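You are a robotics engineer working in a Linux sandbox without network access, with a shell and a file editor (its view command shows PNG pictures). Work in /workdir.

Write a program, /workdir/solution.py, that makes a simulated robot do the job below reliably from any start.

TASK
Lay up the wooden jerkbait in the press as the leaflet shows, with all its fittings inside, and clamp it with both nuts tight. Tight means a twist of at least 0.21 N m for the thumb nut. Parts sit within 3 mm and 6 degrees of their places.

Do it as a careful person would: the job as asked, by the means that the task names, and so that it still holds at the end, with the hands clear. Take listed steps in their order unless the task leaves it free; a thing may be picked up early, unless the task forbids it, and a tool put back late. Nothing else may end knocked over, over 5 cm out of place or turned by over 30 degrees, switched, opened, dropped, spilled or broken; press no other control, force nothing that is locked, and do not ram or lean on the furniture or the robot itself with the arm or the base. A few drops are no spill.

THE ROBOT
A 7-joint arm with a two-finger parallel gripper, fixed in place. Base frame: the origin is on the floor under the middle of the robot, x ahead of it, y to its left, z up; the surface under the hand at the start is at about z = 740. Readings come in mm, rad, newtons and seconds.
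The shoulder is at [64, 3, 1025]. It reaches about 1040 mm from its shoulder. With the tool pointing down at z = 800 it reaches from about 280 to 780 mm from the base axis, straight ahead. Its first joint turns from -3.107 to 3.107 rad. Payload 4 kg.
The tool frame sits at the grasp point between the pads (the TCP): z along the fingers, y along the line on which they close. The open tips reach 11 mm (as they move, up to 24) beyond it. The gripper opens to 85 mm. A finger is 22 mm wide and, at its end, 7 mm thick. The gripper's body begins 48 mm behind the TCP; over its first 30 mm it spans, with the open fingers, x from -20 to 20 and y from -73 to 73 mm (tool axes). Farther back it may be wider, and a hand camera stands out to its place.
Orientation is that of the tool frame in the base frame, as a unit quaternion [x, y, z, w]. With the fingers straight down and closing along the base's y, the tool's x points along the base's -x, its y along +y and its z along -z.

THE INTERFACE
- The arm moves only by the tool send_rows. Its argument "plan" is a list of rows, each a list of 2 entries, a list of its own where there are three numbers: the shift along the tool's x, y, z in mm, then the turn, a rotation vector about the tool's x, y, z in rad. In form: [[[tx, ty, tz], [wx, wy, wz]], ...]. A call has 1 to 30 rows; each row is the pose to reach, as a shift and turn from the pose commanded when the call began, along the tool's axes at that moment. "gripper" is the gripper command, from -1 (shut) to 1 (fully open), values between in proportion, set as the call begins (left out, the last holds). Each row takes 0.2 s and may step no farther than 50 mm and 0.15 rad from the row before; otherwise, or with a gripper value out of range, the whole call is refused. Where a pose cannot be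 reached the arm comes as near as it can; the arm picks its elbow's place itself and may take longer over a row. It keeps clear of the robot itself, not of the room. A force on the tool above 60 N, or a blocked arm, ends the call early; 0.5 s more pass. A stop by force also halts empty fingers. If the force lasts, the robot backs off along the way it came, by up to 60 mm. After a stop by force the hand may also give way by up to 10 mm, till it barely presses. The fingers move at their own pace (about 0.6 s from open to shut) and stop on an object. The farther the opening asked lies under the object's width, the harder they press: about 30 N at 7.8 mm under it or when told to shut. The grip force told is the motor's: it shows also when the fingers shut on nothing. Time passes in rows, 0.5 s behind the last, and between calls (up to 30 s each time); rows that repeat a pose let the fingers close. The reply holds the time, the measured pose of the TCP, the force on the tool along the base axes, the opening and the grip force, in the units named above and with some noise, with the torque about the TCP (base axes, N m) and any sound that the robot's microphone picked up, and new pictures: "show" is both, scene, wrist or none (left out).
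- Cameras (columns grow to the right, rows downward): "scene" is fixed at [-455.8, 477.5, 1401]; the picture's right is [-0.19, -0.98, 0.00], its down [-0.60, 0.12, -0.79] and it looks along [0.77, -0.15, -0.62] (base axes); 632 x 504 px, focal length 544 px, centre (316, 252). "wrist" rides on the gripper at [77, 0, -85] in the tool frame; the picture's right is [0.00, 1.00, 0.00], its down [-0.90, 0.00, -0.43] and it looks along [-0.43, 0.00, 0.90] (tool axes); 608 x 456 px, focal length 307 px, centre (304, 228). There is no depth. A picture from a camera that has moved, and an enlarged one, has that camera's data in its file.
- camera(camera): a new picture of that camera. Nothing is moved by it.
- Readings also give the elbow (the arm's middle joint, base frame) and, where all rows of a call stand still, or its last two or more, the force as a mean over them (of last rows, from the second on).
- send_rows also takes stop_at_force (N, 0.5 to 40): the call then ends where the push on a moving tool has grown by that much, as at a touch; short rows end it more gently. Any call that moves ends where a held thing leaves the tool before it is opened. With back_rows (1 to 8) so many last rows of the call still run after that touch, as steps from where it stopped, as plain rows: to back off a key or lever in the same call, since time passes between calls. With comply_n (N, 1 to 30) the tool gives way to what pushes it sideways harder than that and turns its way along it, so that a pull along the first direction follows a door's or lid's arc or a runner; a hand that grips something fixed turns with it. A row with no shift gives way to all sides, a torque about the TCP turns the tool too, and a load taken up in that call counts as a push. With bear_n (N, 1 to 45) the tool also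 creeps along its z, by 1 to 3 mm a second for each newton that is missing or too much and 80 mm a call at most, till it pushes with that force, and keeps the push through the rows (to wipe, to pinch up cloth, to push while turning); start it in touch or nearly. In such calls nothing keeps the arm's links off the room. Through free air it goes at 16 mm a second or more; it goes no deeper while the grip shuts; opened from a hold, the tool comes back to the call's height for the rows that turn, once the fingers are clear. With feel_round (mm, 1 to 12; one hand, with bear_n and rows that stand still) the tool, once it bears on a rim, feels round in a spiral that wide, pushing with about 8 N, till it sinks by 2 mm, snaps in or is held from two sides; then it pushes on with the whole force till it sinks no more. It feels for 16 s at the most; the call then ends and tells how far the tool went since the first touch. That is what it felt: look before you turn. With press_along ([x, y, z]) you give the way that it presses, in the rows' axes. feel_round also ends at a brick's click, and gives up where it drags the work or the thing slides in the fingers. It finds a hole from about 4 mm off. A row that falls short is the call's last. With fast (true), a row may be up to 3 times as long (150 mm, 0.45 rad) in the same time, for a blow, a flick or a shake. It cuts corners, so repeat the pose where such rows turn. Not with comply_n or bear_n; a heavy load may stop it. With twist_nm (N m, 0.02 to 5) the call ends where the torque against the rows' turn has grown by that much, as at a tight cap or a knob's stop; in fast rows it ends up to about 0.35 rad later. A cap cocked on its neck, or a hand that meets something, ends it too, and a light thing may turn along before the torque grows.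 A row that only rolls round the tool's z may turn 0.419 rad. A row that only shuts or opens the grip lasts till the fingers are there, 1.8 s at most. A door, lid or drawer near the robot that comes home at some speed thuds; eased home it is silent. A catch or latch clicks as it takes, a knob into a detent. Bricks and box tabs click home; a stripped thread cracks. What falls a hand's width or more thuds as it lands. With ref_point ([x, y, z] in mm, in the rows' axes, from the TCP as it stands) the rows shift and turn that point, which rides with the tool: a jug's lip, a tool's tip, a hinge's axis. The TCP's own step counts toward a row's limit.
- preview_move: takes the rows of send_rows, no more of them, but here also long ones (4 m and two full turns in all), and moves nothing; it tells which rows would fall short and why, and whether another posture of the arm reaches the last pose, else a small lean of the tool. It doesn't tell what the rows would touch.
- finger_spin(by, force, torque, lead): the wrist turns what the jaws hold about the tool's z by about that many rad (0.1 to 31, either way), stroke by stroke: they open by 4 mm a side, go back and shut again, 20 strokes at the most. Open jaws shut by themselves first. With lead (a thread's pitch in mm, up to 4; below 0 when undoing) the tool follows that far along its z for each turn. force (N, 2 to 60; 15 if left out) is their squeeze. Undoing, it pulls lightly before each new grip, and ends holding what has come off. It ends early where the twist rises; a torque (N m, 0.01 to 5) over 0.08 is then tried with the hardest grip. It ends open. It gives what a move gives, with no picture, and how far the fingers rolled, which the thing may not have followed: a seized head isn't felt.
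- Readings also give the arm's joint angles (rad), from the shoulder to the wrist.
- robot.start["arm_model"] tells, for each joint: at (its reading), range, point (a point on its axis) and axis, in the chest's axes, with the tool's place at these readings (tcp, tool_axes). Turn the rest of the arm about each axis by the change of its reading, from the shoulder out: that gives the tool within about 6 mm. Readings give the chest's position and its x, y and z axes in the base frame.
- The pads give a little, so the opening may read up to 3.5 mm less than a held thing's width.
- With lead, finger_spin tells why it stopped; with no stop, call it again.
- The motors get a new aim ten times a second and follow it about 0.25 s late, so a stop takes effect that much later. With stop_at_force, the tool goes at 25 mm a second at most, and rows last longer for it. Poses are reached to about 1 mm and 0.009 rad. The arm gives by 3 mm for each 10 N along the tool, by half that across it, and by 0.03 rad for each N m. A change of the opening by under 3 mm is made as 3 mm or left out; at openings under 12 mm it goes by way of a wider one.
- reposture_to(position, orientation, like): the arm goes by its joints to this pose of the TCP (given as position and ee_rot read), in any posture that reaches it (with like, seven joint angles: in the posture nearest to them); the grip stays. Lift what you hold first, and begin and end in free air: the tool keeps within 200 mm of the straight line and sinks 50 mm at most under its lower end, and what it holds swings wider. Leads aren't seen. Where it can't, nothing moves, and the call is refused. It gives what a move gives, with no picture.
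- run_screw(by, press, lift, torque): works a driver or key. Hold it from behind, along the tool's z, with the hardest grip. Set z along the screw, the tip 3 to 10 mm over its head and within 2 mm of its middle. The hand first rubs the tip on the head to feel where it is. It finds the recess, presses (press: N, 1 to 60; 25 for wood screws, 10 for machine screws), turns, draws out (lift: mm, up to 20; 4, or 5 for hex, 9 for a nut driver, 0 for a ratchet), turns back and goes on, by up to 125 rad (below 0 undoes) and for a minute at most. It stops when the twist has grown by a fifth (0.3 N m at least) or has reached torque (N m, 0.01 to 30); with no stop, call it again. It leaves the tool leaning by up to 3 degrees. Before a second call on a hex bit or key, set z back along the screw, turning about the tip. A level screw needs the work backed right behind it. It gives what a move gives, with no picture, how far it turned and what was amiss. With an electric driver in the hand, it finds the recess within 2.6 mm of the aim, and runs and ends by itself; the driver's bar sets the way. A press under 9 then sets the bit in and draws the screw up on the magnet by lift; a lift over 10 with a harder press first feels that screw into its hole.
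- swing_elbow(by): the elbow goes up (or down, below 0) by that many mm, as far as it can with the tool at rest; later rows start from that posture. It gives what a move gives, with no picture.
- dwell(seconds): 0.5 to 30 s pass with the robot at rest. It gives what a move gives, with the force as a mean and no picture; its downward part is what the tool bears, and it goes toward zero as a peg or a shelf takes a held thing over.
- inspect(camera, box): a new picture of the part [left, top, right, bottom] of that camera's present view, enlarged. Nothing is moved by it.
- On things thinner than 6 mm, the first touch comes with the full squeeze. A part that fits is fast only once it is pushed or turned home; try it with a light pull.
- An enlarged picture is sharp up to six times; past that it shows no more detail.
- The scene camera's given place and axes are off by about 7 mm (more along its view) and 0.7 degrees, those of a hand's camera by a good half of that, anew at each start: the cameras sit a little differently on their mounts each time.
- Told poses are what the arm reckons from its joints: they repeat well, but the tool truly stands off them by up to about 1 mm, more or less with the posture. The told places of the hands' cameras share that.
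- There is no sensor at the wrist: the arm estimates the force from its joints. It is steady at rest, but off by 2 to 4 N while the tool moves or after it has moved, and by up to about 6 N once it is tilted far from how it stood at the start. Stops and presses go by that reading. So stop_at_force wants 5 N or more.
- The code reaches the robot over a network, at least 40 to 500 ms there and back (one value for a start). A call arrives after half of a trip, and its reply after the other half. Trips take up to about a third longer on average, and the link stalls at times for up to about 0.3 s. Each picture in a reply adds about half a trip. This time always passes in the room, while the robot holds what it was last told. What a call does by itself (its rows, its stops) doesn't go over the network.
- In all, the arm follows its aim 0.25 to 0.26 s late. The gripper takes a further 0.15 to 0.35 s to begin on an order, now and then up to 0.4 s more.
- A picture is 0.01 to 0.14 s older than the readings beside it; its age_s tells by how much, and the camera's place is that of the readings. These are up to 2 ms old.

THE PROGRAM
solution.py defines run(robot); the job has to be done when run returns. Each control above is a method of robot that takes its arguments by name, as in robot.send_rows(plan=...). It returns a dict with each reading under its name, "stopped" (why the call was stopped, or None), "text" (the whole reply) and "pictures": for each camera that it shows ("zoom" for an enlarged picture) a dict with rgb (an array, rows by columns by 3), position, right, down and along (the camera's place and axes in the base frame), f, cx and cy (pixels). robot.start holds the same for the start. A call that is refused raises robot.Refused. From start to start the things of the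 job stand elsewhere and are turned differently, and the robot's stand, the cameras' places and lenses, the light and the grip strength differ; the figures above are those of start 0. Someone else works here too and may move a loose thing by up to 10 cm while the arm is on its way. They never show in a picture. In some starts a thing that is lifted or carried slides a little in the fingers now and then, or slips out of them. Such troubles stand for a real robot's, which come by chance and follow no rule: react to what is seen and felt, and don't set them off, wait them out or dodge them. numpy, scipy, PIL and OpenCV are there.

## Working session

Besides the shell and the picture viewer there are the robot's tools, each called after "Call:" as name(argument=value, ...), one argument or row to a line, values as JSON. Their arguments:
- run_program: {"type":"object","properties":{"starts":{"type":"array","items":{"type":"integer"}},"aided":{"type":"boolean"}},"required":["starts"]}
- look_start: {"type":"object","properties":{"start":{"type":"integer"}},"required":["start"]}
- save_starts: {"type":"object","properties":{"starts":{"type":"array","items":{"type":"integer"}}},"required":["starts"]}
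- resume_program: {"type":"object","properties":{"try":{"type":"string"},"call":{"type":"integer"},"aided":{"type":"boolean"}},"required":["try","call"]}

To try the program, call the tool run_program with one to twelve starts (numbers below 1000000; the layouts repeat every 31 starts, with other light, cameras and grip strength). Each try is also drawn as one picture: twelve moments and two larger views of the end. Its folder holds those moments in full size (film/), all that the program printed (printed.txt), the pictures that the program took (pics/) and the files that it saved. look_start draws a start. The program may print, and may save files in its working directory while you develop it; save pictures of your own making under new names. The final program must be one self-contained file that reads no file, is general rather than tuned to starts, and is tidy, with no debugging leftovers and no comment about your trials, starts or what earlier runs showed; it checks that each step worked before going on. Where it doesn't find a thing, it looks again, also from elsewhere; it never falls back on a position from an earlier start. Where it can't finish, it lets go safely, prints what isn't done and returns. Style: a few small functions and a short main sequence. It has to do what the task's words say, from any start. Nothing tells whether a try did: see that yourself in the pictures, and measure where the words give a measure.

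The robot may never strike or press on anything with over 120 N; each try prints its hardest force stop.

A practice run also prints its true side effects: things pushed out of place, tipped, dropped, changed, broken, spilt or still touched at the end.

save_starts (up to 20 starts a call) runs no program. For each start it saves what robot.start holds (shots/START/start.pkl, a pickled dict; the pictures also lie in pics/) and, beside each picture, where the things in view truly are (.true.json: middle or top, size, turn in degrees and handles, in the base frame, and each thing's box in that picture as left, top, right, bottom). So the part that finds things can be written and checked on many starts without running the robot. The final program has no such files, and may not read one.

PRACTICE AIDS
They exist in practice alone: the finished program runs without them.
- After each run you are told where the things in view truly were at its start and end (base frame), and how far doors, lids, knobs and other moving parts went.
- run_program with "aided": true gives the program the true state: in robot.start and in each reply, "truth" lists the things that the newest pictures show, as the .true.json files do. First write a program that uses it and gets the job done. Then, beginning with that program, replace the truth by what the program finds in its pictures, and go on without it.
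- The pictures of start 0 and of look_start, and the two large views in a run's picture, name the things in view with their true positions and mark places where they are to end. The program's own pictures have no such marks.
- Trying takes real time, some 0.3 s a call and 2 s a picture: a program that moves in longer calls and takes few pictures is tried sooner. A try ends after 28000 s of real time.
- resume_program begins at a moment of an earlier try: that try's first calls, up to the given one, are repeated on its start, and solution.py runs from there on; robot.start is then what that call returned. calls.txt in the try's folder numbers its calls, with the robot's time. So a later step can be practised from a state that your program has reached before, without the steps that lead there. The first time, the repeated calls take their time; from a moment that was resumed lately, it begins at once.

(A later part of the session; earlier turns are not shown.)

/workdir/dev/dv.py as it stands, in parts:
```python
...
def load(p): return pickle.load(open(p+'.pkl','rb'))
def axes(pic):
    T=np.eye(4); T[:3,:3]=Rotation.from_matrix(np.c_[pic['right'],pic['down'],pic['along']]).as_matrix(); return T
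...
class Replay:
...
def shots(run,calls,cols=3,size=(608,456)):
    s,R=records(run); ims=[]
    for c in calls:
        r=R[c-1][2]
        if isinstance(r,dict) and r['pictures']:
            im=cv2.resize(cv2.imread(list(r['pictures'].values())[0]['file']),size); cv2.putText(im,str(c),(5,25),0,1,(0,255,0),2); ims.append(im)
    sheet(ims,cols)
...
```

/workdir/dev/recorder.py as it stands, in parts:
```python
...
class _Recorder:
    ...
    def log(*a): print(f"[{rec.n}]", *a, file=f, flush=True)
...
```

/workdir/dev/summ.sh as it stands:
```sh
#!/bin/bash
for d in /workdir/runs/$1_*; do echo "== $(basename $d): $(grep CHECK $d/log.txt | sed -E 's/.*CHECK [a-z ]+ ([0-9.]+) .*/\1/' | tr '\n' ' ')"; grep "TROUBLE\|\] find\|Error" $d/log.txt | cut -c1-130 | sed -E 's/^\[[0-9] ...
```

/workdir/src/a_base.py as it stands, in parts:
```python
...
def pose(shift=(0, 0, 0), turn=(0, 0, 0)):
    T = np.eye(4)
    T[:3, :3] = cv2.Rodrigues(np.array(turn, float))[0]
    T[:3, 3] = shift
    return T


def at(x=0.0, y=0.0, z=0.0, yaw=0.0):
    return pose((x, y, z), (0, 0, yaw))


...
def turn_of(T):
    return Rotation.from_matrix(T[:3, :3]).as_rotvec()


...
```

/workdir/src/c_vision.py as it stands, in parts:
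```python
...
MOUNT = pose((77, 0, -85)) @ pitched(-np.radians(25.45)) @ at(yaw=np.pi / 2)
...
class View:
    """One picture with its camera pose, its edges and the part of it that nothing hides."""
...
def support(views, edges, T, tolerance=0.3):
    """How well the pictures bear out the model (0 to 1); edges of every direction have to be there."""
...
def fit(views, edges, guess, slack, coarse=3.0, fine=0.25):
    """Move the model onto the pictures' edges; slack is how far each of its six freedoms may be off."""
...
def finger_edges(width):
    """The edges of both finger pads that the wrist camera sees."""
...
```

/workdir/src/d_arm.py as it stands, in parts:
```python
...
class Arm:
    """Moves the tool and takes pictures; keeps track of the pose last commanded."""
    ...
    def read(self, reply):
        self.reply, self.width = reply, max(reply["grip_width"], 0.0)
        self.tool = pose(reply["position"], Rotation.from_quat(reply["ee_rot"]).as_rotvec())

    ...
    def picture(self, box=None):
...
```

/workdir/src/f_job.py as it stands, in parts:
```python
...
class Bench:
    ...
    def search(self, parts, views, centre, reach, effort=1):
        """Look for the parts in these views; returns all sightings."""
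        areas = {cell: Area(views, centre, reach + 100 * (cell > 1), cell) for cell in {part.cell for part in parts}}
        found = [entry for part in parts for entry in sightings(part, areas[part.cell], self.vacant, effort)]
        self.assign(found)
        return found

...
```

Call:
run_program(
  starts=[98,129,102,133,57,60,61,121,45,33],
  aided=true,
)

```text
start 98: the program ran to its end; ended at 370 s after 364 calls; force stops 0; side effects: none; picture: runs/028_start98/film.png
truly, at the start (base frame, mm): glue press middle [475.0, 323.0, 777.0], turned -124.0 degrees; grooved lure half middle [193.0, 453.0, 757.0], turned -59.0 degrees; wire harness middle [325.0, 531.0, 762.0], turned -59.0 degrees; large lead weight middle [729.0, 138.0, 759.0], turned -85.0 degrees; medium lead weight middle [547.0, 161.0, 759.0], turned -112.0 degrees; small lead weight middle [646.0, 137.0, 759.0], turned -155.0 degrees; red rattle middle [689.0, 135.0, 759.0], turned 93.0 degrees; beech dowel middle [663.0, 225.0, 753.0], turned -8.0 degrees; beech dowel middle [587.0, 179.0, 753.0], turned 166.0 degrees; plain lure half middle [262.0, 494.0, 757.0], turned -59.0 degrees; clamp bar middle [712.0, 36.0, 763.0], turned 44.0 degrees; thumb nut middle [638.0, 186.0, 757.0], turned -46.0 degrees; thumb nut middle [690.0, 77.0, 757.0], turned -34.0 degrees; jerkbait board middle [266.0, 496.0, 750.0], turned -59.0 degrees; jerkbait leaflet middle [664.0, 560.0, 873.0], turned -51.0 degrees
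truly, at the end (base frame, mm): glue press middle [475.0, 323.0, 777.0], turned -124.0 degrees; grooved lure half middle [193.0, 453.0, 757.0], turned -59.0 degrees; wire harness middle [325.0, 531.0, 762.0], turned -59.0 degrees; large lead weight middle [729.0, 138.0, 759.0], turned -85.0 degrees; medium lead weight middle [547.0, 161.0, 759.0], turned -112.0 degrees; small lead weight middle [646.0, 137.0, 759.0], turned -155.0 degrees; red rattle middle [689.0, 135.0, 759.0], turned 93.0 degrees; beech dowel middle [663.0, 225.0, 753.0], turned -8.0 degrees; beech dowel middle [587.0, 179.0, 753.0], turned 166.0 degrees; plain lure half middle [262.0, 494.0, 757.0], turned -59.0 degrees; clamp bar middle [712.0, 36.0, 763.0], turned 44.0 degrees; thumb nut middle [638.0, 186.0, 757.0], turned -46.0 degrees; thumb nut middle [690.0, 77.0, 757.0], turned -34.0 degrees; jerkbait board middle [266.0, 496.0, 750.0], turned -59.0 degrees
Stopped: the grooved half is not where I expected it. Not done: grooved half, wire harness, medium weight, large weight, small weight, rattle, head dowel, tail dowel, plain half, clamp bar, head nut, tail nut.
calls 364 cpu 67

start 129: the program ran to its end; ended at 878 s after 503 calls; force stops 0; side effects: none; picture: runs/028_start129/film.png
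truly, at the start (base frame, mm): glue press middle [475.0, 323.0, 777.0], turned -124.0 degrees; grooved lure half middle [193.0, 453.0, 757.0], turned -59.0 degrees; wire harness middle [325.0, 531.0, 762.0], turned -59.0 degrees; large lead weight middle [729.0, 138.0, 759.0], turned -85.0 degrees; medium lead weight middle [547.0, 161.0, 759.0], turned -112.0 degrees; small lead weight middle [646.0, 137.0, 759.0], turned -155.0 degrees; red rattle middle [689.0, 135.0, 759.0], turned 93.0 degrees; beech dowel middle [663.0, 225.0, 753.0], turned -8.0 degrees; beech dowel middle [587.0, 179.0, 753.0], turned 166.0 degrees; plain lure half middle [262.0, 494.0, 757.0], turned -59.0 degrees; clamp bar middle [712.0, 36.0, 763.0], turned 44.0 degrees; thumb nut middle [638.0, 186.0, 757.0], turned -46.0 degrees; thumb nut middle [690.0, 77.0, 757.0], turned -34.0 degrees; jerkbait board middle [266.0, 496.0, 750.0], turned -59.0 degrees; jerkbait leaflet middle [664.0, 560.0, 873.0], turned -51.0 degrees
truly, at the end (base frame, mm): glue press middle [475.0, 323.0, 777.0], turned -124.0 degrees; grooved lure half middle [477.0, 323.0, 763.0], turned -124.0 degrees; wire harness middle [462.0, 332.0, 770.0], turned -124.0 degrees; large lead weight middle [472.0, 340.0, 774.0], turned -41.0 degrees; medium lead weight middle [491.0, 368.0, 774.0], turned -86.0 degrees; small lead weight middle [459.0, 319.0, 774.0], turned -125.0 degrees; red rattle middle [492.0, 323.0, 774.0], turned 60.0 degrees; beech dowel middle [515.0, 360.0, 774.0], turned -49.0 degrees; beech dowel middle [587.0, 179.0, 753.0], turned 166.0 degrees; plain lure half middle [262.0, 494.0, 757.0], turned -59.0 degrees; clamp bar middle [712.0, 36.0, 763.0], turned 44.0 degrees; thumb nut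 middle [638.0, 186.0, 757.0], turned -46.0 degrees; thumb nut middle [690.0, 77.0, 757.0], turned -34.0 degrees; weights board middle [650.0, 101.0, 747.0], turned -46.0 degrees
Stopped: I get no hold of the tail dowel. Not done: tail dowel, plain half, clamp bar, head nut, tail nut.
calls 503 cpu 67

start 102: the program ran to its end; ended at 1153 s after 639 calls; force stops 0; side effects: none; picture: runs/028_start102/film.png
truly, at the start (base frame, mm): glue press middle [412.0, 478.0, 777.0], turned 21.0 degrees; grooved lure half middle [150.0, 645.0, 757.0], turned -30.0 degrees; wire harness middle [226.0, 778.0, 762.0], turned -30.0 degrees; large lead weight middle [703.0, 274.0, 759.0], turned 103.0 degrees; medium lead weight middle [642.0, 243.0, 761.0], turned -52.0 degrees; small lead weight middle [649.0, 338.0, 759.0], turned -44.0 degrees; red rattle middle [573.0, 367.0, 759.0], turned -83.0 degrees; beech dowel middle [517.0, 292.0, 761.0], turned -48.0 degrees; beech dowel middle [597.0, 344.0, 759.0], turned 76.0 degrees; plain lure half middle [190.0, 715.0, 757.0], turned -30.0 degrees; clamp bar middle [697.0, 219.0, 763.0], turned 42.0 degrees; thumb nut middle [484.0, 320.0, 753.0], turned -149.0 degrees; thumb nut middle [622.0, 419.0, 757.0], turned -74.0 degrees
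truly, at the end (base frame, mm): glue press middle [412.0, 478.0, 777.0], turned 21.0 degrees; grooved lure half middle [412.0, 478.0, 763.0], turned 21.0 degrees; wire harness middle [418.0, 462.0, 770.0], turned 21.0 degrees; plain lure half middle [412.0, 478.0, 780.0], turned 21.0 degrees; clamp bar middle [411.0, 478.0, 797.0], turned 21.0 degrees; thumb nut middle [538.0, 526.0, 813.0], turned 7.0 degrees; thumb nut middle [286.0, 429.0, 813.0], turned -80.0 degrees; jerkbait board middle [192.0, 719.0, 750.0], turned -30.0 degrees
The jerkbait is laid up and both nuts are tight.
calls 639 cpu 61

start 133: the program ran to its end; ended at 1188 s after 753 calls; force stops 0; side effects: none; picture: runs/028_start133/film.png
truly, at the start (base frame, mm): glue press middle [412.0, 478.0, 777.0], turned 21.0 degrees; grooved lure half middle [150.0, 645.0, 757.0], turned -30.0 degrees; wire harness middle [226.0, 778.0, 762.0], turned -30.0 degrees; large lead weight middle [703.0, 274.0, 759.0], turned 103.0 degrees; medium lead weight middle [642.0, 243.0, 761.0], turned -52.0 degrees; small lead weight middle [649.0, 338.0, 759.0], turned -44.0 degrees; red rattle middle [573.0, 367.0, 759.0], turned -83.0 degrees; beech dowel middle [517.0, 292.0, 761.0], turned -48.0 degrees; beech dowel middle [597.0, 344.0, 759.0], turned 76.0 degrees; plain lure half middle [190.0, 715.0, 757.0], turned -30.0 degrees; clamp bar middle [697.0, 219.0, 763.0], turned 42.0 degrees; thumb nut middle [484.0, 320.0, 753.0], turned -149.0 degrees; thumb nut middle [622.0, 419.0, 757.0], turned -74.0 degrees; weights board middle [637.0, 286.0, 747.0], turned -48.0 degrees
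truly, at the end (base frame, mm): glue press middle [412.0, 478.0, 777.0], turned 21.0 degrees; grooved lure half middle [411.0, 478.0, 763.0], turned 21.0 degrees; wire harness middle [417.0, 461.0, 770.0], turned 21.0 degrees; plain lure half middle [411.0, 478.0, 780.0], turned 21.0 degrees; clamp bar middle [411.0, 478.0, 797.0], turned 21.0 degrees; thumb nut middle [538.0, 526.0, 813.0], turned 174.0 degrees; thumb nut middle [286.0, 430.0, 813.0], turned -75.0 degrees; jerkbait board middle [192.0, 719.0, 750.0], turned -30.0 degrees
The jerkbait is laid up and both nuts are tight.
calls 753 cpu 68

start 57: the program ran to its end; ended at 1143 s after 723 calls; force stops 0; side effects: none; picture: runs/028_start57/film.png
truly, at the start (base frame, mm): glue press middle [384.0, 393.0, 777.0], turned -72.0 degrees; grooved lure half middle [22.0, 630.0, 757.0], turned -43.0 degrees; wire harness middle [205.0, 676.0, 762.0], turned -52.0 degrees; large lead weight middle [678.0, 153.0, 759.0], turned 175.0 degrees; medium lead weight middle [591.0, 188.0, 759.0], turned -128.0 degrees; small lead weight middle [504.0, 214.0, 759.0], turned 76.0 degrees; red rattle middle [653.0, 227.0, 759.0], turned -5.0 degrees; beech dowel middle [489.0, 159.0, 761.0], turned -45.0 degrees; beech dowel middle [596.0, 60.0, 759.0], turned -62.0 degrees; plain lure half middle [148.0, 632.0, 757.0], turned -52.0 degrees; clamp bar middle [672.0, 95.0, 763.0], turned 45.0 degrees; thumb nut middle [605.0, 305.0, 757.0], turned 111.0 degrees; thumb nut middle [562.0, 228.0, 757.0], turned 57.0 degrees; weights board middle [609.0, 159.0, 747.0], turned -45.0 degrees
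truly, at the end (base frame, mm): glue press middle [383.0, 393.0, 777.0], turned -72.0 degrees; grooved lure half middle [384.0, 393.0, 763.0], turned -72.0 degrees; wire harness middle [368.0, 387.0, 770.0], turned -72.0 degrees; plain lure half middle [384.0, 393.0, 780.0], turned -72.0 degrees; clamp bar middle [384.0, 392.0, 797.0], turned 108.0 degrees; thumb nut middle [424.0, 264.0, 813.0], turned 146.0 degrees; thumb nut middle [342.0, 521.0, 813.0], turned 60.0 degrees; jerkbait board middle [152.0, 635.0, 750.0], turned -52.0 degrees; jerkbait leaflet middle [631.0, 547.0, 873.0], turned -51.0 degrees
The jerkbait is laid up and both nuts are tight.
calls 723 cpu 66

start 60: the program ran to its end; ended at 1095 s after 672 calls; force stops 0; side effects: none; picture: runs/028_start60/film.png
truly, at the start (base frame, mm): glue press middle [421.0, 365.0, 777.0], turned 68.0 degrees; grooved lure half middle [175.0, 519.0, 757.0], turned -46.0 degrees; wire harness middle [285.0, 624.0, 762.0], turned -46.0 degrees; large lead weight middle [629.0, 35.0, 761.0], turned -43.0 degrees; medium lead weight middle [622.0, 249.0, 759.0], turned 141.0 degrees; small lead weight middle [583.0, 204.0, 759.0], turned 157.0 degrees; red rattle middle [770.0, 163.0, 759.0], turned 169.0 degrees; beech dowel middle [732.0, 114.0, 759.0], turned 95.0 degrees; beech dowel middle [733.0, 150.0, 759.0], turned -84.0 degrees; plain lure half middle [233.0, 574.0, 757.0], turned -46.0 degrees; clamp bar middle [727.0, 60.0, 763.0], turned 47.0 degrees; thumb nut middle [644.0, 206.0, 757.0], turned -43.0 degrees; thumb nut middle [700.0, 179.0, 757.0], turned 41.0 degrees; jerkbait board middle [236.0, 577.0, 750.0], turned -46.0 degrees; jerkbait leaflet middle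 [701.0, 521.0, 873.0], turned -49.0 degrees
truly, at the end (base frame, mm): glue press middle [421.0, 366.0, 777.0], turned 68.0 degrees; grooved lure half middle [421.0, 367.0, 763.0], turned 68.0 degrees; wire harness middle [436.0, 360.0, 770.0], turned 68.0 degrees; plain lure half middle [420.0, 366.0, 780.0], turned 68.0 degrees; clamp bar middle [421.0, 365.0, 797.0], turned 68.0 degrees; thumb nut middle [371.0, 240.0, 813.0], turned -30.0 degrees; thumb nut middle [471.0, 491.0, 813.0], turned 38.0 degrees; weights board middle [661.0, 121.0, 747.0], turned -43.0 degrees; jerkbait leaflet middle [701.0, 521.0, 873.0], turned -49.0 degrees; jerkbait board middle [236.0, 577.0, 750.0], turned -46.0 degrees
The jerkbait is laid up and both nuts are tight.
calls 672 cpu 63

start 61: the program ran to its end; ended at 1094 s after 723 calls; force stops 0; side effects: none; picture: runs/028_start61/film.png
truly, at the start (base frame, mm): glue press middle [341.0, 412.0, 777.0], turned 166.0 degrees; grooved lure half middle [-5.0, 613.0, 757.0], turned -60.0 degrees; wire harness middle [128.0, 689.0, 762.0], turned -60.0 degrees; large lead weight middle [555.0, 255.0, 759.0], turned 167.0 degrees; medium lead weight middle [595.0, 260.0, 759.0], turned -14.0 degrees; small lead weight middle [497.0, 219.0, 759.0], turned -151.0 degrees; red rattle middle [607.0, 156.0, 759.0], turned -63.0 degrees; beech dowel middle [555.0, 304.0, 759.0], turned -45.0 degrees; plain lure half middle [65.0, 653.0, 757.0], turned -60.0 degrees; clamp bar middle [600.0, 99.0, 763.0], turned 41.0 degrees; thumb nut middle [472.0, 257.0, 757.0], turned 156.0 degrees; thumb nut middle [586.0, 192.0, 757.0], turned -49.0 degrees; jerkbait leaflet middle [487.0, 646.0, 873.0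], turned -46.0 degrees; weights board middle [542.0, 167.0, 747.0], turned -49.0 degrees
truly, at the end (base frame, mm): glue press middle [341.0, 412.0, 777.0], turned 166.0 degrees; grooved lure half middle [341.0, 412.0, 763.0], turned 166.0 degrees; wire harness middle [345.0, 429.0, 770.0], turned 166.0 degrees; plain lure half middle [342.0, 412.0, 780.0], turned 166.0 degrees; clamp bar middle [340.0, 412.0, 797.0], turned -14.0 degrees; thumb nut middle [472.0, 380.0, 813.0], turned 139.0 degrees; thumb nut middle [210.0, 445.0, 813.0], turned -20.0 degrees; weights board middle [542.0, 167.0, 747.0], turned -49.0 degrees; jerkbait leaflet middle [487.0, 646.0, 873.0], turned -46.0 degrees
The jerkbait is laid up and both nuts are tight.
calls 723 cpu 71

start 121: the program ran to its end; ended at 1137 s after 758 calls; force stops 0; side effects: none; picture: runs/028_start121/film.png
truly, at the start (base frame, mm): glue press middle [439.0, 381.0, 777.0], turned 118.0 degrees; grooved lure half middle [54.0, 584.0, 757.0], turned 148.0 degrees; wire harness middle [226.0, 645.0, 762.0], turned -46.0 degrees; large lead weight middle [527.0, 203.0, 747.0], turned -135.0 degrees; medium lead weight middle [609.0, 118.0, 759.0], turned 115.0 degrees; small lead weight middle [512.0, 154.0, 759.0], turned -150.0 degrees; red rattle middle [691.0, 101.0, 759.0], turned -14.0 degrees; beech dowel middle [624.0, 139.0, 759.0], turned 52.0 degrees; beech dowel middle [604.0, 255.0, 759.0], turned 47.0 degrees; plain lure half middle [174.0, 595.0, 757.0], turned -46.0 degrees; clamp bar middle [756.0, 101.0, 762.0], turned -135.0 degrees; thumb nut middle [578.0, 230.0, 757.0], turned 58.0 degrees; thumb nut middle [645.0, 214.0, 757.0], turned 173.0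 degrees; weights board middle [612.0, 99.0, 747.0], turned -45.0 degrees
truly, at the end (base frame, mm): glue press middle [439.0, 381.0, 777.0], turned 118.0 degrees; grooved lure half middle [438.0, 382.0, 763.0], turned 118.0 degrees; wire harness middle [455.0, 390.0, 770.0], turned 117.0 degrees; plain lure half middle [438.0, 382.0, 780.0], turned 117.0 degrees; clamp bar middle [439.0, 381.0, 797.0], turned 118.0 degrees; thumb nut middle [502.0, 262.0, 813.0], turned 66.0 degrees; thumb nut middle [376.0, 501.0, 813.0], turned -175.0 degrees; weights board middle [612.0, 99.0, 747.0], turned -45.0 degrees; jerkbait leaflet middle [600.0, 572.0, 873.0], turned -39.0 degrees
The jerkbait is laid up and both nuts are tight.
calls 758 cpu 72

start 45: the program ran to its end; ended at 1361 s after 693 calls; force stops 0; side effects: none; picture: runs/028_start45/film.png
truly, at the start (base frame, mm): glue press middle [400.0, 390.0, 777.0], turned -115.0 degrees; grooved lure half middle [172.0, 492.0, 757.0], turned -43.0 degrees; wire harness middle [275.0, 603.0, 762.0], turned -43.0 degrees; large lead weight middle [745.0, 181.0, 759.0], turned 68.0 degrees; medium lead weight middle [621.0, 196.0, 759.0], turned -26.0 degrees; small lead weight middle [696.0, 190.0, 759.0], turned -138.0 degrees; red rattle middle [636.0, 277.0, 759.0], turned 112.0 degrees; beech dowel middle [533.0, 169.0, 759.0], turned -54.0 degrees; beech dowel middle [516.0, 138.0, 759.0], turned -92.0 degrees; plain lure half middle [226.0, 550.0, 757.0], turned -43.0 degrees; clamp bar middle [716.0, 46.0, 759.0], turned 129.0 degrees; thumb nut middle [653.0, 228.0, 757.0], turned -46.0 degrees; thumb nut middle [706.0, 149.0, 757.0], turned 48.0 degrees; weights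 board middle [665.0, 142.0, 747.0], turned -46.0 degrees
truly, at the end (base frame, mm): glue press middle [399.0, 390.0, 777.0], turned -115.0 degrees; grooved lure half middle [400.0, 391.0, 763.0], turned -116.0 degrees; wire harness middle [384.0, 398.0, 770.0], turned -115.0 degrees; plain lure half middle [400.0, 391.0, 780.0], turned -115.0 degrees; clamp bar middle [399.0, 390.0, 797.0], turned -116.0 degrees; thumb nut middle [341.0, 268.0, 813.0], turned -46.0 degrees; jerkbait board middle [229.0, 554.0, 750.0], turned -43.0 degrees; jerkbait leaflet middle [704.0, 497.0, 873.0], turned -44.0 degrees
The jerkbait is laid up and both nuts are tight.
calls 693 cpu 67

start 33: the program ran to its end; ended at 1185 s after 721 calls; force stops 0; side effects: none; picture: runs/028_start33/film.png
truly, at the start (base frame, mm): glue press middle [330.0, 357.0, 777.0], turned 29.0 degrees; grooved lure half middle [78.0, 528.0, 757.0], turned -51.0 degrees; wire harness middle [197.0, 623.0, 762.0], turned -51.0 degrees; large lead weight middle [576.0, -9.0, 761.0], turned -46.0 degrees; medium lead weight middle [546.0, 146.0, 759.0], turned 118.0 degrees; small lead weight middle [465.0, 96.0, 759.0], turned -106.0 degrees; red rattle middle [614.0, 93.0, 759.0], turned 132.0 degrees; beech dowel middle [620.0, 138.0, 759.0], turned 127.0 degrees; beech dowel middle [711.0, 109.0, 759.0], turned -42.0 degrees; plain lure half middle [141.0, 578.0, 757.0], turned -51.0 degrees; clamp bar middle [644.0, -30.0, 763.0], turned 42.0 degrees; thumb nut middle [662.0, 107.0, 757.0], turned -132.0 degrees; thumb nut middle [643.0, 189.0, 757.0], turned -107.0 degrees; weights board middle [613.0, 75.0, 747.0], turned -46.0 degrees
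truly, at the end (base frame, mm): glue press middle [329.0, 356.0, 777.0], turned 29.0 degrees; grooved lure half middle [329.0, 357.0, 763.0], turned 30.0 degrees; wire harness middle [338.0, 342.0, 770.0], turned 29.0 degrees; plain lure half middle [329.0, 356.0, 780.0], turned 29.0 degrees; clamp bar middle [330.0, 356.0, 797.0], turned 29.0 degrees; thumb nut middle [212.0, 290.0, 813.0], turned -116.0 degrees; thumb nut middle [447.0, 423.0, 813.0], turned -99.0 degrees; jerkbait board middle [144.0, 581.0, 750.0], turned -51.0 degrees; jerkbait leaflet middle [606.0, 588.0, 873.0], turned -56.0 degrees
The jerkbait is laid up and both nuts are tight.
calls 721 cpu 70
```

```bash
cd /workdir; dev/summ.sh 028 | cut -c1-140 | head -70; head -40 runs/028_start98/log.txt | cut -c1-170
```

```text
== 028_start102: 0.67 0.27 0.49 0.31 0.19 0.44 0.51 0.47 1.13 1.53 6.99 0.63 6.77 0.97 
[11] find press [677.03 472.47 790.  ]
== 028_start121: 0.94 1.15 0.41 0.23 0.4 0.48 0.08 0.18 1.02 0.59 7.76 0.41 6.6 0.75 
[11] find press [272.51 353.89 790.  ]
[111] TROUBLE stopped in row 12: the held thing left the tool; the commanded pose is now the measured one
[112] find wire harness [319.9 537.5 879.6]
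[200] TROUBLE I get no hold of the large weight
[214] TROUBLE I get no hold of the large weight
[253] TROUBLE the small weight is not where I expected it
[254] find small weight [522.8  -14.1  758.27]
[413] TROUBLE the plain half is not where I expected it
[414] find plain half [173.7  594.11 750.77]
== 028_start129: 1.04 0.85 0.23 0.33 0.13 0.53 0.47 
[11] find press [478.92 339.08 790.  ]
TROUBLE I can't get at the head dowel
[299] find head dowel [501.68 368.55 774.06]
[345] TROUBLE I get no hold of the tail dowel
[360] TROUBLE I get no hold of the tail dowel
[374] TROUBLE I get no hold of the tail dowel
[388] TROUBLE I get no hold of the tail dowel
[402] TROUBLE I get no hold of the tail dowel
[416] TROUBLE I get no hold of the tail dowel
[430] TROUBLE I get no hold of the tail dowel
[444] TROUBLE I get no hold of the tail dowel
[458] TROUBLE I get no hold of the tail dowel
[472] TROUBLE I get no hold of the tail dowel
[486] TROUBLE I get no hold of the tail dowel
[500] TROUBLE I get no hold of the tail dowel
== 028_start133: 0.67 0.8 0.43 0.35 0.35 0.88 0.11 0.35 0.95 1.75 6.27 0.98 6.15 1.24 
[11] find press [388.51 505.07 790.  ]
[166] TROUBLE the large weight is not where I expected it
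[168] find large weight [702.38 273.84 759.12]
[442] TROUBLE the clamp bar won't go in
== 028_start33: 0.87 0.57 0.45 0.5 0.16 0.53 0.32 0.21 0.96 0.82 7.74 0.61 6.65 0.72 
[11] find press [258.39 327.99 790.  ]
[234] TROUBLE stopped in row 6: the held thing left the tool; the commanded pose is now the measured one
[235] find rattle [565.3 199.7 881. ]
[274] TROUBLE the rattle is not where I expected it
[276] find rattle [582.43 166.71 758.6 ]
== 028_start45: 0.72 0.6 0.55 0.33 0.42 0.27 0.28 0.58 0.85 0.66 6.43 0.2 6.37 1.05 
[11] find press [427.06 345.57 790.  ]
[110] TROUBLE stopped in row 4: the held thing left the tool; the commanded pose is now the measured one
[111] find wire harness [287.8 615.5 857.9]
[377] TROUBLE the clamp bar is not where I expected it
[378] find clamp bar [720.05  41.18 750.29]
== 028_start57: 1.15 1.23 0.45 0.09 0.29 0.18 0.25 0.43 0.56 0.45 6.54 0.9 6.83 0.51 
[11] find press [305.12 400.76 790.  ]
[111] TROUBLE stopped in row 4: the held thing left the tool; the commanded pose is now the measured one
[112] find wire harness [273.3 592.9 879.7]
[357] TROUBLE stopped in row 4: the held thing left the tool; the commanded pose is now the measured one
[358] find plain half [145.1 636.3 846.6]
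== 028_start60: 1.12 0.71 0.37 0.42 0.26 0.62 0.29 0.23 1.05 0.66 6.8 0.68 6.58 0.9 
[11] find press [486.29 303.12 790.  ]
[75] TROUBLE the grooved half is not where I expected it
[77] find grooved half [175.07 518.53 766.42]
== 028_start61: 1.18 1.09 0.58 0.42 0.57 0.32 0.21 0.3 0.55 0.55 6.97 0.7 7.0 0.51 
[11] find press [278.69 376.57 790.  ]
[265] TROUBLE stopped in row 3: the held thing left the tool; the commanded pose is now the measured one
[266] find head dowel [529.9 315.5 881. ]
TROUBLE I can't get at the head dowel
[324] find head dowel [385.44 402.54 774.64]
== 028_start98: 
[11] find press [482.84 342.3  790.  ]
[75] TROUBLE the grooved half is not where I expected it
[77] find grooved half [186.33 454.56 774.73]
[101] TROUBLE the grooved half is not where I expected it
[103] find grooved half [186.21 454.95 773.88]
[127] TROUBLE the grooved half is not where I expected it
[129] find grooved half [186.23 454.53 774.54]
[153] TROUBLE the grooved half is not where I expected it
[11] calibration 0.2713730468729703 [  6.43   0.81 -10.05] [-20.74  -5.04  -0.51]
[11] find press [482.84 342.3  790.  ]
[26] found press 0.68 [471.3  329.84 780.47] 0.02
[51] found grooved half 0.73 [187.36 455.69 776.25] 0.02
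[51] found clamp bar 0.72 [713.98  44.05 761.04] 0.01
[51] found plain half 0.64 [255.99 497.47 760.72] 0.02
[51] found wire harness 0.56 [333.16 544.15 765.85] 0.03
[51] found press 0.55 [471.47 329.49 779.55] 0.02
[51] wall [ 712.5  -207.83  742.32] [219.93 546.74  37.69] [182.44 173.68]
[51] leaflet 0.41 [590.03 516.61 740.47]
[66] found head nut 0.59 [636.2  194.46 760.87] 0.08
[66] found small weight 0.5 [644.44 145.11 772.19] 0.02
[66] found medium weight 0.5 [546.6  166.83 773.04] 0.02
[66] found large weight 0.5 [572.25 152.93 751.17] 0.05
[66] found tail nut 0.47 [691.31  85.   754.81] 0.06
[66] found rattle 0.47 [687.71 143.98 770.1 ] 0.02
[66] pick grooved half [  1.31 479.99 787.     0.81   0.02  -0.  ] grasp [-10.    -0.    10.56] 0.0 [ 0.41  0.09  0.23  1.97 -0.05  0.67  0.05]
[71]   confirm grooved half 0.66 shift [-1.02 -1.13 -1.52] at [186.33 454.56 774.73] tilt 0.047 colour 0.0
[74]   feel None short -0.08 [0.7, 1.8, 1.6]
[75]   confirm grooved half 0.49 shift [-0.07 -0.05  0.05] at [186.27 454.51 774.77] tilt 0.001 colour 0.0
[75] TROUBLE the grooved half is not where I expected it
[77] find grooved half [186.33 454.56 774.73]
[92] found grooved half 0.77 [186.1  456.1  774.48] 0.02
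[92] pick grooved half [  1.34 490.43 785.58   0.78   0.01  -0.02] grasp [-25.    -0.    10.56] 0.0 [ 1.08 -0.   -0.21  2.06 -0.    0.66  0.01]
[97]   confirm grooved half 0.55 shift [ 0.12 -1.15 -0.6 ] at [186.21 454.95 773.88] tilt 0.001 colour 0.0
[100]   feel None short 0.06 [1.2, 0.5, 1.0]
[101]   confirm grooved half 0.43 shift [ 0.23 -0.07 -0.13] at [186.44 454.87 773.75] tilt 0.002 colour 0.0
[101] TROUBLE the grooved half is not where I expected it
[103] find grooved half [186.21 454.95 773.88]
[118] found grooved half 0.65 [186.08 456.06 774.42] 0.03
[118] pick grooved half [  1.34 490.29 785.65   0.78   0.01  -0.03] grasp [-25.    -0.    10.56] 0.0 [ 1.1  -0.01 -0.19  2.06 -0.    0.66  0.  ]
[123]   confirm grooved half 0.59 shift [ 0.15 -1.53  0.12] at [186.23 454.53 774.54] tilt 0.001 colour 0.0
[126]   feel None short -0.02 [1.2, 1.8, 0.6]
[127]   confirm grooved half 0.47 shift [ 0.09 -0.07  0.14] at [186.32 454.46 774.68] tilt 0.0 colour 0.0
[127] TROUBLE the grooved half is not where I expected it
[129] find grooved half [186.23 454.53 774.54]
[144] found grooved half 0.54 [186.16 455.9  774.  ] 0.03
[144] pick grooved half [  1.32 479.6  784.83   0.8    0.01  -0.03] grasp [-10.    -0.    10.56] 0.0 [ 1.12 -0.01 -0.17  2.07 -0.    0.66  0.01]
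[149]   confirm grooved half 0.53 shift [-0.15 -0.99  0.54] at [186.01 454.91 774.54] tilt 0.001 colour 0.0
[152]   feel None short -0.21 [0.7, 0.2, 0.5]
```

```bash
cd /workdir && awk '/pick head dowel/{f=1} f' runs/028_start129/log.txt | cut -c1-190 | head -48; grep -h "\] wall" runs/028*/log.txt
```

```text
[250] pick head dowel [  0.35 650.05 773.61  -0.47  -0.     0.  ] grasp [-20.67  -8.33  -0.02] 1.57 [ 0.53  0.47  0.08  1.92 -0.2   0.46  0.34]
[255]   confirm head dowel 0.72 shift [ 0.31  0.33 -0.46] at [662.22 225.07 752.55] tilt 1.568 colour 0.0
[258]   feel None short -0.22 [-0.9, -0.5, 0.6]
[259]   confirm head dowel 0.71 shift [ 0.   -0.07  0.12] at [662.23 225.   752.67] tilt 1.564 colour 0.0
[261]   feel None short 0.33 [-0.5, -0.9, 1.5]
[262]   width 19.9 24.2
[268]   feel None short -0.13 [1.1, -0.6, 0.4]
[270] pick head dowel [  1.25 458.28 770.91   0.81   0.71  -0.68] grasp [-18.3   -0.14  19.35] 0.6 [ 1.39  0.62  0.2   1.69 -0.15  0.84 -0.63]
[275]   confirm head dowel 0.64 shift [ 0.66  0.19 -0.98] at [194.27 452.83 751.89] tilt 1.534 colour 0.0
[278]   feel None short -0.32 [0.3, -0.9, 1.2]
[279]   confirm head dowel 0.69 shift [-0.05  0.02  0.14] at [194.22 452.85 752.03] tilt 1.555 colour 0.0
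[281]   feel None short 1.57 [0.3, -2.4, 3.4]
[283]   width 7.6 23.8
[285] place head dowel [  0.64 586.48 802.96  -1.22   0.56   0.21]
[289]   host grooved half 0.69 0.67 shift [ 0.43  0.16 -0.89] at [476.57 323.22 772.17] tilt 0.0
[290]   in hand 1.0 0.65 moved [ 0.12 -0.   -0.19] [ -0.04 -15.83  -0.  ]
[293]   in hand 1.0 0.61 moved [ 0.16 -0.01 -0.18] [ 0.08  4.58 -0.05]
[293]   host grooved half 0.7 0.53 shift [-0.09  0.01 -0.07] at [476.48 323.23 772.09] tilt 0.0
[295]   feel None short 0.03 [-0.5, 0.9, 1.6]
[296]   in hand 0.45 0.54 moved [-10.09   0.02  11.52] [  0.03 -94.71  -0.19]
[296]   in hand 0.45 0.55 moved [-1.08  0.06  1.36] [ 0.36 -0.32 -0.19]
[298] TROUBLE I can't get at the head dowel
[299] find head dowel [501.68 368.55 774.06]
[329] found head dowel 0.62 [515.45 359.14 773.61] 0.06
[333]   host grooved half 0.65 0.6 shift [-0.34 -0.31  0.46] at [476.14 322.92 772.56] tilt 0.0
[333]   confirm head dowel 0.85 shift [-0.3   0.77  0.95] at [515.15 359.92 774.56] tilt 0.0 colour 0.02
[333] CHECK head dowel 0.47 [-0.45 -0.14  0.  ]
[333] pick tail dowel [  0.29 545.85 771.68   1.06   0.89  -0.5 ] grasp [-18.24   0.03  19.27] 0.6 [ 0.45  0.55 -0.09  1.78  0.01  0.52  0.13]
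[338]   confirm tail dowel 0.83 shift [ 0.32  0.55 -2.41] at [586.97 178.59 751.89] tilt 1.559 colour 0.0
[341]   feel None short 0.26 [-0.9, -0.9, -1.0]
[342]   confirm tail dowel 0.83 shift [-0.03  0.02 -0.  ] at [586.94 178.6  751.89] tilt 1.559 colour 0.0
[344]   feel stop short 11.27 [-0.8, -1.0, -0.7]
[345] TROUBLE I get no hold of the tail dowel
[348] pick tail dowel [  0.3  546.22 769.95   1.04   0.85  -0.5 ] grasp [-18.3    0.02  19.35] 0.6 [ 0.1   0.32 -0.09  1.56  0.03  1.26 -0.02]
[353]   confirm tail dowel 0.81 shift [ 0.1  -0.47  1.39] at [587.04 178.14 753.27] tilt 1.566 colour 0.0
[356]   feel None short 0.16 [-0.5, -0.7, 0.3]
[357]   confirm tail dowel 0.81 shift [-0.03  0.    0.  ] at [587.01 178.14 753.27] tilt 1.567 colour 0.0
[359]   feel stop short 8.77 [1.0, 0.6, -0.1]
[360] TROUBLE I get no hold of the tail dowel
[362] pick tail dowel [  0.33 549.13 773.87  -0.57  -0.     0.  ] grasp [-20.61   8.47   0.09] 1.57 [-0.86  1.1  -0.89  1.75 -0.36  0.63  1.95]
[367]   confirm tail dowel 0.65 shift [-0.07  0.62 -0.43] at [586.94 178.76 752.85] tilt 1.568 colour 0.0
[370]   feel None short -0.32 [0.5, 1.1, 0.8]
[371]   confirm tail dowel 0.66 shift [ 0.02  0.01 -0.03] at [586.95 178.78 752.82] tilt 1.568 colour 0.0
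[373]   feel stop short 5.28 [0.8, 1.3, 2.6]
[374] TROUBLE I get no hold of the tail dowel
[376] pick tail dowel [  0.32 563.65 773.42  -0.56  -0.     0.  ] grasp [-20.59   8.53  -0.06] 1.57 [ 0.42  0.74  0.15  1.41 -0.12  0.99 -0.48]
[381]   confirm tail dowel 0.74 shift [-0.18  0.12  0.16] at [586.78 178.9  752.98] tilt 1.569 colour 0.0
[384]   feel None short -0.64 [0.3, 0.3, 1.6]
[51] wall [704.86 -72.86 739.09] [182.2  597.71  32.81] [200.35 212.38]
[51] wall [ 703.25 -214.52  740.62] [232.45 609.1   30.72] [258.11 187.48]
[51] wall [ 705.63 -214.11  740.4 ] [217.59 542.27  31.89] [180.9  172.21]
[51] wall [703.79 -72.91 740.25] [181.64 595.35  31.44] [200.06 211.44]
[51] wall [ 671.28 -250.73  740.01] [189.12 670.12  31.87] [137.45 174.43]
[51] wall [ 706.37 -214.19  740.31] [210.47 644.2   31.73] [190.21 170.95]
[51] wall [ 670.4  -179.95  739.38] [201.67 607.32  32.65] [195.14 192.25]
[51] wall [ 739.3  -178.85  740.83] [156.74 610.42  31.98] [158.14 179.03]
[51] wall [ 601.22 -179.35  739.57] [234.91 602.56  33.07] [196.59 196.36]
[51] wall [ 712.5  -207.83  742.32] [219.93 546.74  37.69] [182.44 173.68]
```

```bash
cd /workdir && grep -h calibration runs/02[178]*/log.txt runs/018*/log.txt | awk '{print $3}' | cut -c1-4 | sort | tr '\n' ' '; cat > /tmp/a.py <<'E'
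exec(open('/workdir/dev/dv.py').read())
shots('028_start98',[4,5,7,8,10,11],3,(500,375))
E
python3 /tmp/a.py
```

```text
0.27 0.73 0.77 0.80 0.80 0.81 0.81 0.81 0.81 0.82 0.83 0.83 0.84 0.84 0.84 0.85 0.85 0.86 0.86 0.86 0.86 0.86 0.86 0.86 0.87 0.88 0.88 0.88 0.88 0.88 0.88 0.88 0.89 0.89 0.89 0.90 0.91 0.91 0.91 0.92 
```

View /workdir/dev/t1.png

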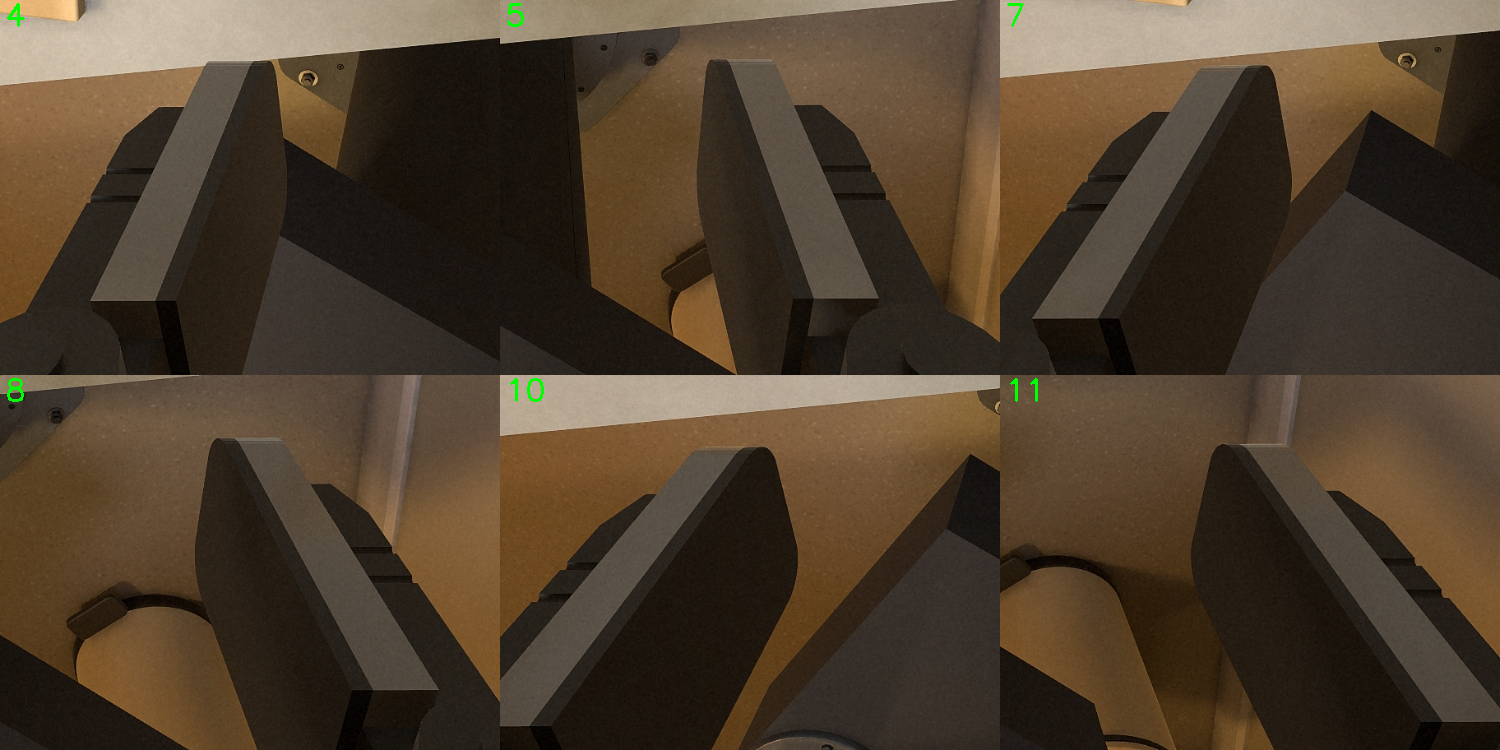

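```bash
cd /workdir && cat > dev/t_cal3.py <<'E'
from dv import *
def calviews(run):
    rp=Replay(run); arm=Arm(rp); V=[]
    for i,(nm,kw,r) in enumerate(rp.R[:12]):
        if isinstance(r,str): continue
        if nm=='inspect' and len(V)<6: rp.n=i; V.append(View(arm.picture(kw['box']),MOUNT)); V[-1].edges=finger_edges(arm.width)
        elif 'position' in r: arm.read(r)
    return V
if __name__=='__main__':
    V=calviews('028_start98')
    G=sorted(((support(V,None,at(*s),1.0),s) for s in itertools.product(range(-12,13,2),repeat=3)),reverse=True)
    for sc,s in G[:25]:
        T=fit(V,None,at(*s),(5,5,5,.01,.01,.01),1.5,.05); print(round(sc,2),s,round(support(V,None,T,.15),2),T[:3,3],turn_of(T)*1000)
E
python3 dev/t_cal3.py; grep -h calibration runs/02[178]*/log.txt runs/018*/log.txt | sed 's/.*calibration [0-9.]* //' | tr -d '[]' | python3 -c "
import sys,numpy as np
a=np.loadtxt(sys.stdin); print(a.std(0).round(2),a.min(0),a.max(0))"
```

```text
0.47 (8, -4, -12) 0.24 [  7.94  -3.6  -13.27] [ 0.53  0.73 -1.92]
0.47 (8, 0, -12) 0.3 [  8.16  -0.09 -13.91] [-7.19 33.34 -4.81]
0.47 (6, -4, -12) 0.25 [  7.62  -3.62 -13.87] [14.71 22.51 10.95]
0.45 (6, -4, -10) 0.25 [  7.19  -3.74 -12.1 ] [11.62  9.25  4.17]
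0.44 (6, 0, -12) 0.3 [  8.12   0.13 -14.04] [-13.79  31.74 -13.61]
0.43 (6, 2, -10) 0.25 [  6.5    1.05 -10.6 ] [-5.52 -1.46  3.12]
0.43 (6, 0, -10) 0.26 [  7.16   0.46 -11.63] [-13.41   4.24  -2.01]
0.42 (8, 2, -12) 0.24 [  7.56   1.03 -12.17] [7.15 2.94 8.95]
0.41 (6, 2, -12) 0.26 [  7.49   0.82 -13.29] [-8.91 30.51 -4.03]
0.41 (6, 2, -8) 0.27 [  6.54   0.98 -10.23] [-12.69  -8.63   2.31]
0.4 (4, -4, -12) 0.23 [  6.69  -3.92 -13.58] [10.75  6.15 12.49]
0.39 (4, 2, -8) 0.26 [  6.54   1.09 -10.42] [-6.84  0.02  4.49]
0.39 (4, 2, -6) 0.22 [ 5.6   1.31 -8.74] [-15.43  -1.37   5.71]
0.39 (6, -4, -8) 0.25 [  6.49  -4.32 -10.73] [ 9.65 -4.64 -6.54]
0.39 (4, -6, -8) 0.22 [ 4.84 -5.34 -9.22] [-3.18 -0.17 -0.35]
0.39 (6, 0, -8) 0.27 [  6.43   0.81 -10.05] [-20.74  -5.04  -0.51]
0.39 (-2, 4, -6) 0.17 [-1.72  3.86 -6.5 ] [-4.16  2.75 -5.72]
0.39 (6, -2, -12) 0.4 [  9.74  -2.42 -15.92] [ 3.41 22.99 -1.38]
0.38 (2, 4, -4) 0.22 [ 3.02  3.8  -4.73] [ 9.34  2.82 16.98]
0.38 (4, -4, -10) 0.26 [  7.09  -3.75 -13.13] [ 3.24 20.99  9.31]
0.38 (4, 4, -6) 0.21 [ 3.43  3.64 -5.53] [-0.61  1.14 17.53]
0.38 (0, 4, -8) 0.17 [-0.71  3.94 -7.24] [ 4.51 -5.21 16.47]
0.38 (4, -4, -8) 0.26 [  6.48  -4.32 -10.93] [ 7.02 -3.22 -6.48]
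0.38 (4, 2, -12) 0.23 [  6.41   1.1  -13.51] [ 2.78 -1.08  6.52]
0.38 (8, -2, -12) 0.86 [ 11.68  -1.52 -18.35] [ 1.71 -2.62 -3.21]
[2.34 2.62 4.34 4.54 4.42 4.12] [ -4.43  -4.01 -10.05 -20.74  -7.43  -8.91] [ 6.43  6.46  9.06  4.69 10.23 11.01]
```

```bash
cd /workdir && cat > /tmp/a.py <<'E'
exec(open('/workdir/dev/dv.py').read())
import re
for d in sorted(glob.glob('/workdir/runs/02[178]_*')+glob.glob('/workdir/runs/018_*')):
    s=pickle.load(open(d+'/rec.pkl','rb')); p=s['pictures']['wrist']; T=pose(s['position'],Rotation.from_quat(s['ee_rot']).as_rotvec())
    C=axes(p); C[:3,3]=p['position']; M=inv(T)@C
    c=np.array(re.search(r'calibration [\d.]+ \[(.*?)\]',open(d+'/log.txt').read())[1].split(),float)
    print(d[-9:],M[:3,3].round(0),round(np.degrees(np.arccos(M[2,2])),1),round(p['f']),p['rgb'].shape[:2],(MOUNT[:3,:3].T@c).round(1),end=' | ')
E
python3 /tmp/a.py | tr '|' '\n' | paste - - | cut -c1-200
```

```text
8_start32 [ 76.   1. -86.] 25.4 307 (456, 608) [ 0.5  0.9 -2. ] 	 8_start34 [ 78.   0. -86.] 25.5 307 (456, 608) [-2.3 -3.1  5.6] 
 8_start36 [ 76.  -1. -85.] 25.7 307 (456, 608) [-0.9  1.  -3.4] 	 8_start37 [ 76.   0. -85.] 25.5 307 (456, 608) [-3.9 -3.9 -0.8] 
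 8_start38 [ 77.   1. -85.] 25.4 307 (456, 608) [ 2.8  3.  -0.5] 	 8_start39 [ 77.  -1. -85.] 25.6 307 (456, 608) [-0.4  2.6 -7.1] 
 8_start41 [ 76.   1. -85.] 25.5 307 (456, 608) [ 0.7 -2.3  6.9] 	 8_start42 [ 78.   0. -85.] 25.5 307 (456, 608) [ 0.6 -1.5 -2. ] 
 8_start49 [ 78.   0. -85.] 25.4 307 (456, 608) [ 0.9 -0.   6.8] 	 8_start50 [ 76.   1. -85.] 25.6 307 (456, 608) [-4.   1.6  3.1] 
 1_start43 [ 76.  -0. -85.] 25.4 307 (456, 608) [0.4 0.1 3.8] 	 1_start46 [ 77.  -1. -86.] 25.6 307 (456, 608) [-1.3 -3.  -2.3] 
 1_start47 [ 77.  -1. -85.] 25.5 307 (456, 608) [-1.  -1.6  5.2] 	 1_start48 [ 77.  -1. -85.] 25.4 307 (456, 608) [ 6.4 -0.7  1.9] 
 1_start52 [ 77.   1. -85.] 25.4 307 (456, 608) [ 6.5  2.7 -0.9] 	 1_start53 [ 77.   0. -85.] 25.6 307 (456, 608) [ 0.4  5.3 -6.8] 
 1_start54 [ 77.   1. -85.] 25.4 307 (456, 608) [ 1.8  0.  -2.1] 	 1_start55 [ 77.  -0. -85.] 25.5 307 (456, 608) [-3.4  5.  -3.1] 
 1_start56 [ 77.   1. -85.] 25.6 307 (456, 608) [ 2.6 -2.3  4.4] 	 1_start81 [ 76.   0. -85.] 25.6 307 (456, 608) [-2.9 -1.4 -1.2] 
 _start112 [ 77.  -1. -85.] 25.5 307 (456, 608) [-1.  -1.1  2.2] 	 7_start62 [ 76.   0. -85.] 25.5 307 (456, 608) [-0.3 -2.1  4.7] 
 7_start67 [ 77.  -1. -85.] 25.5 307 (456, 608) [-2.9 -4.5  1.6] 	 7_start71 [ 76.  -0. -85.] 25.5 307 (456, 608) [ 4.  -1.7 -1.9] 
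 7_start72 [ 76.  -1. -85.] 25.5 307 (456, 608) [ 1.8 -0.5  2.9] 	 7_start73 [ 77.  -1. -86.] 25.5 307 (456, 608) [-0.7  0.5  3.4] 
 7_start80 [ 76.  -0. -85.] 25.5 307 (456, 608) [ 3.4  0.3 -3.9] 	 7_start82 [ 77.   1. -85.] 25.5 307 (456, 608) [ 0.5 -3.2  3.5] 
 7_start89 [ 78.   0. -85.] 25.5 307 (456, 608) [ 1.2  0.4 -3.8] 	 7_start90 [ 77.  -0. -85.] 25.5 307 (456, 608) [-3.6  0.4 -4.2] 
 _start102 [ 78.   1. -85.] 25.4 307 (456, 608) [-2.5 -1.3  2. ] 	 _start121 [ 76.  -1. -85.] 25.4 307 (456, 608) [ 1.  -1.5  6.3] 
 _start129 [ 76.  -0. -85.] 25.6 307 (456, 608) [0.  0.9 3.7] 	 _start133 [ 76.   0. -86.] 25.5 307 (456, 608) [ 3.4 -3.7 -5.5] 
 8_start33 [ 77.   1. -86.] 25.4 307 (456, 608) [-1.5 -0.9 -0. ] 	 8_start45 [ 77.   1. -85.] 25.5 307 (456, 608) [-0.1 -2.  -1.7] 
 8_start57 [ 77.  -0. -85.] 25.5 307 (456, 608) [-0.9  0.8 -0.7] 	 8_start60 [ 76.  -1. -85.] 25.4 307 (456, 608) [-4.   0.1 10.1] 
 8_start61 [ 77.  -1. -85.] 25.6 307 (456, 608) [4.4 0.5 2.1] 	 8_start98 [ 77.   1. -86.] 25.4 307 (456, 608) [  0.8  -1.5 -11.8] 
 	
```

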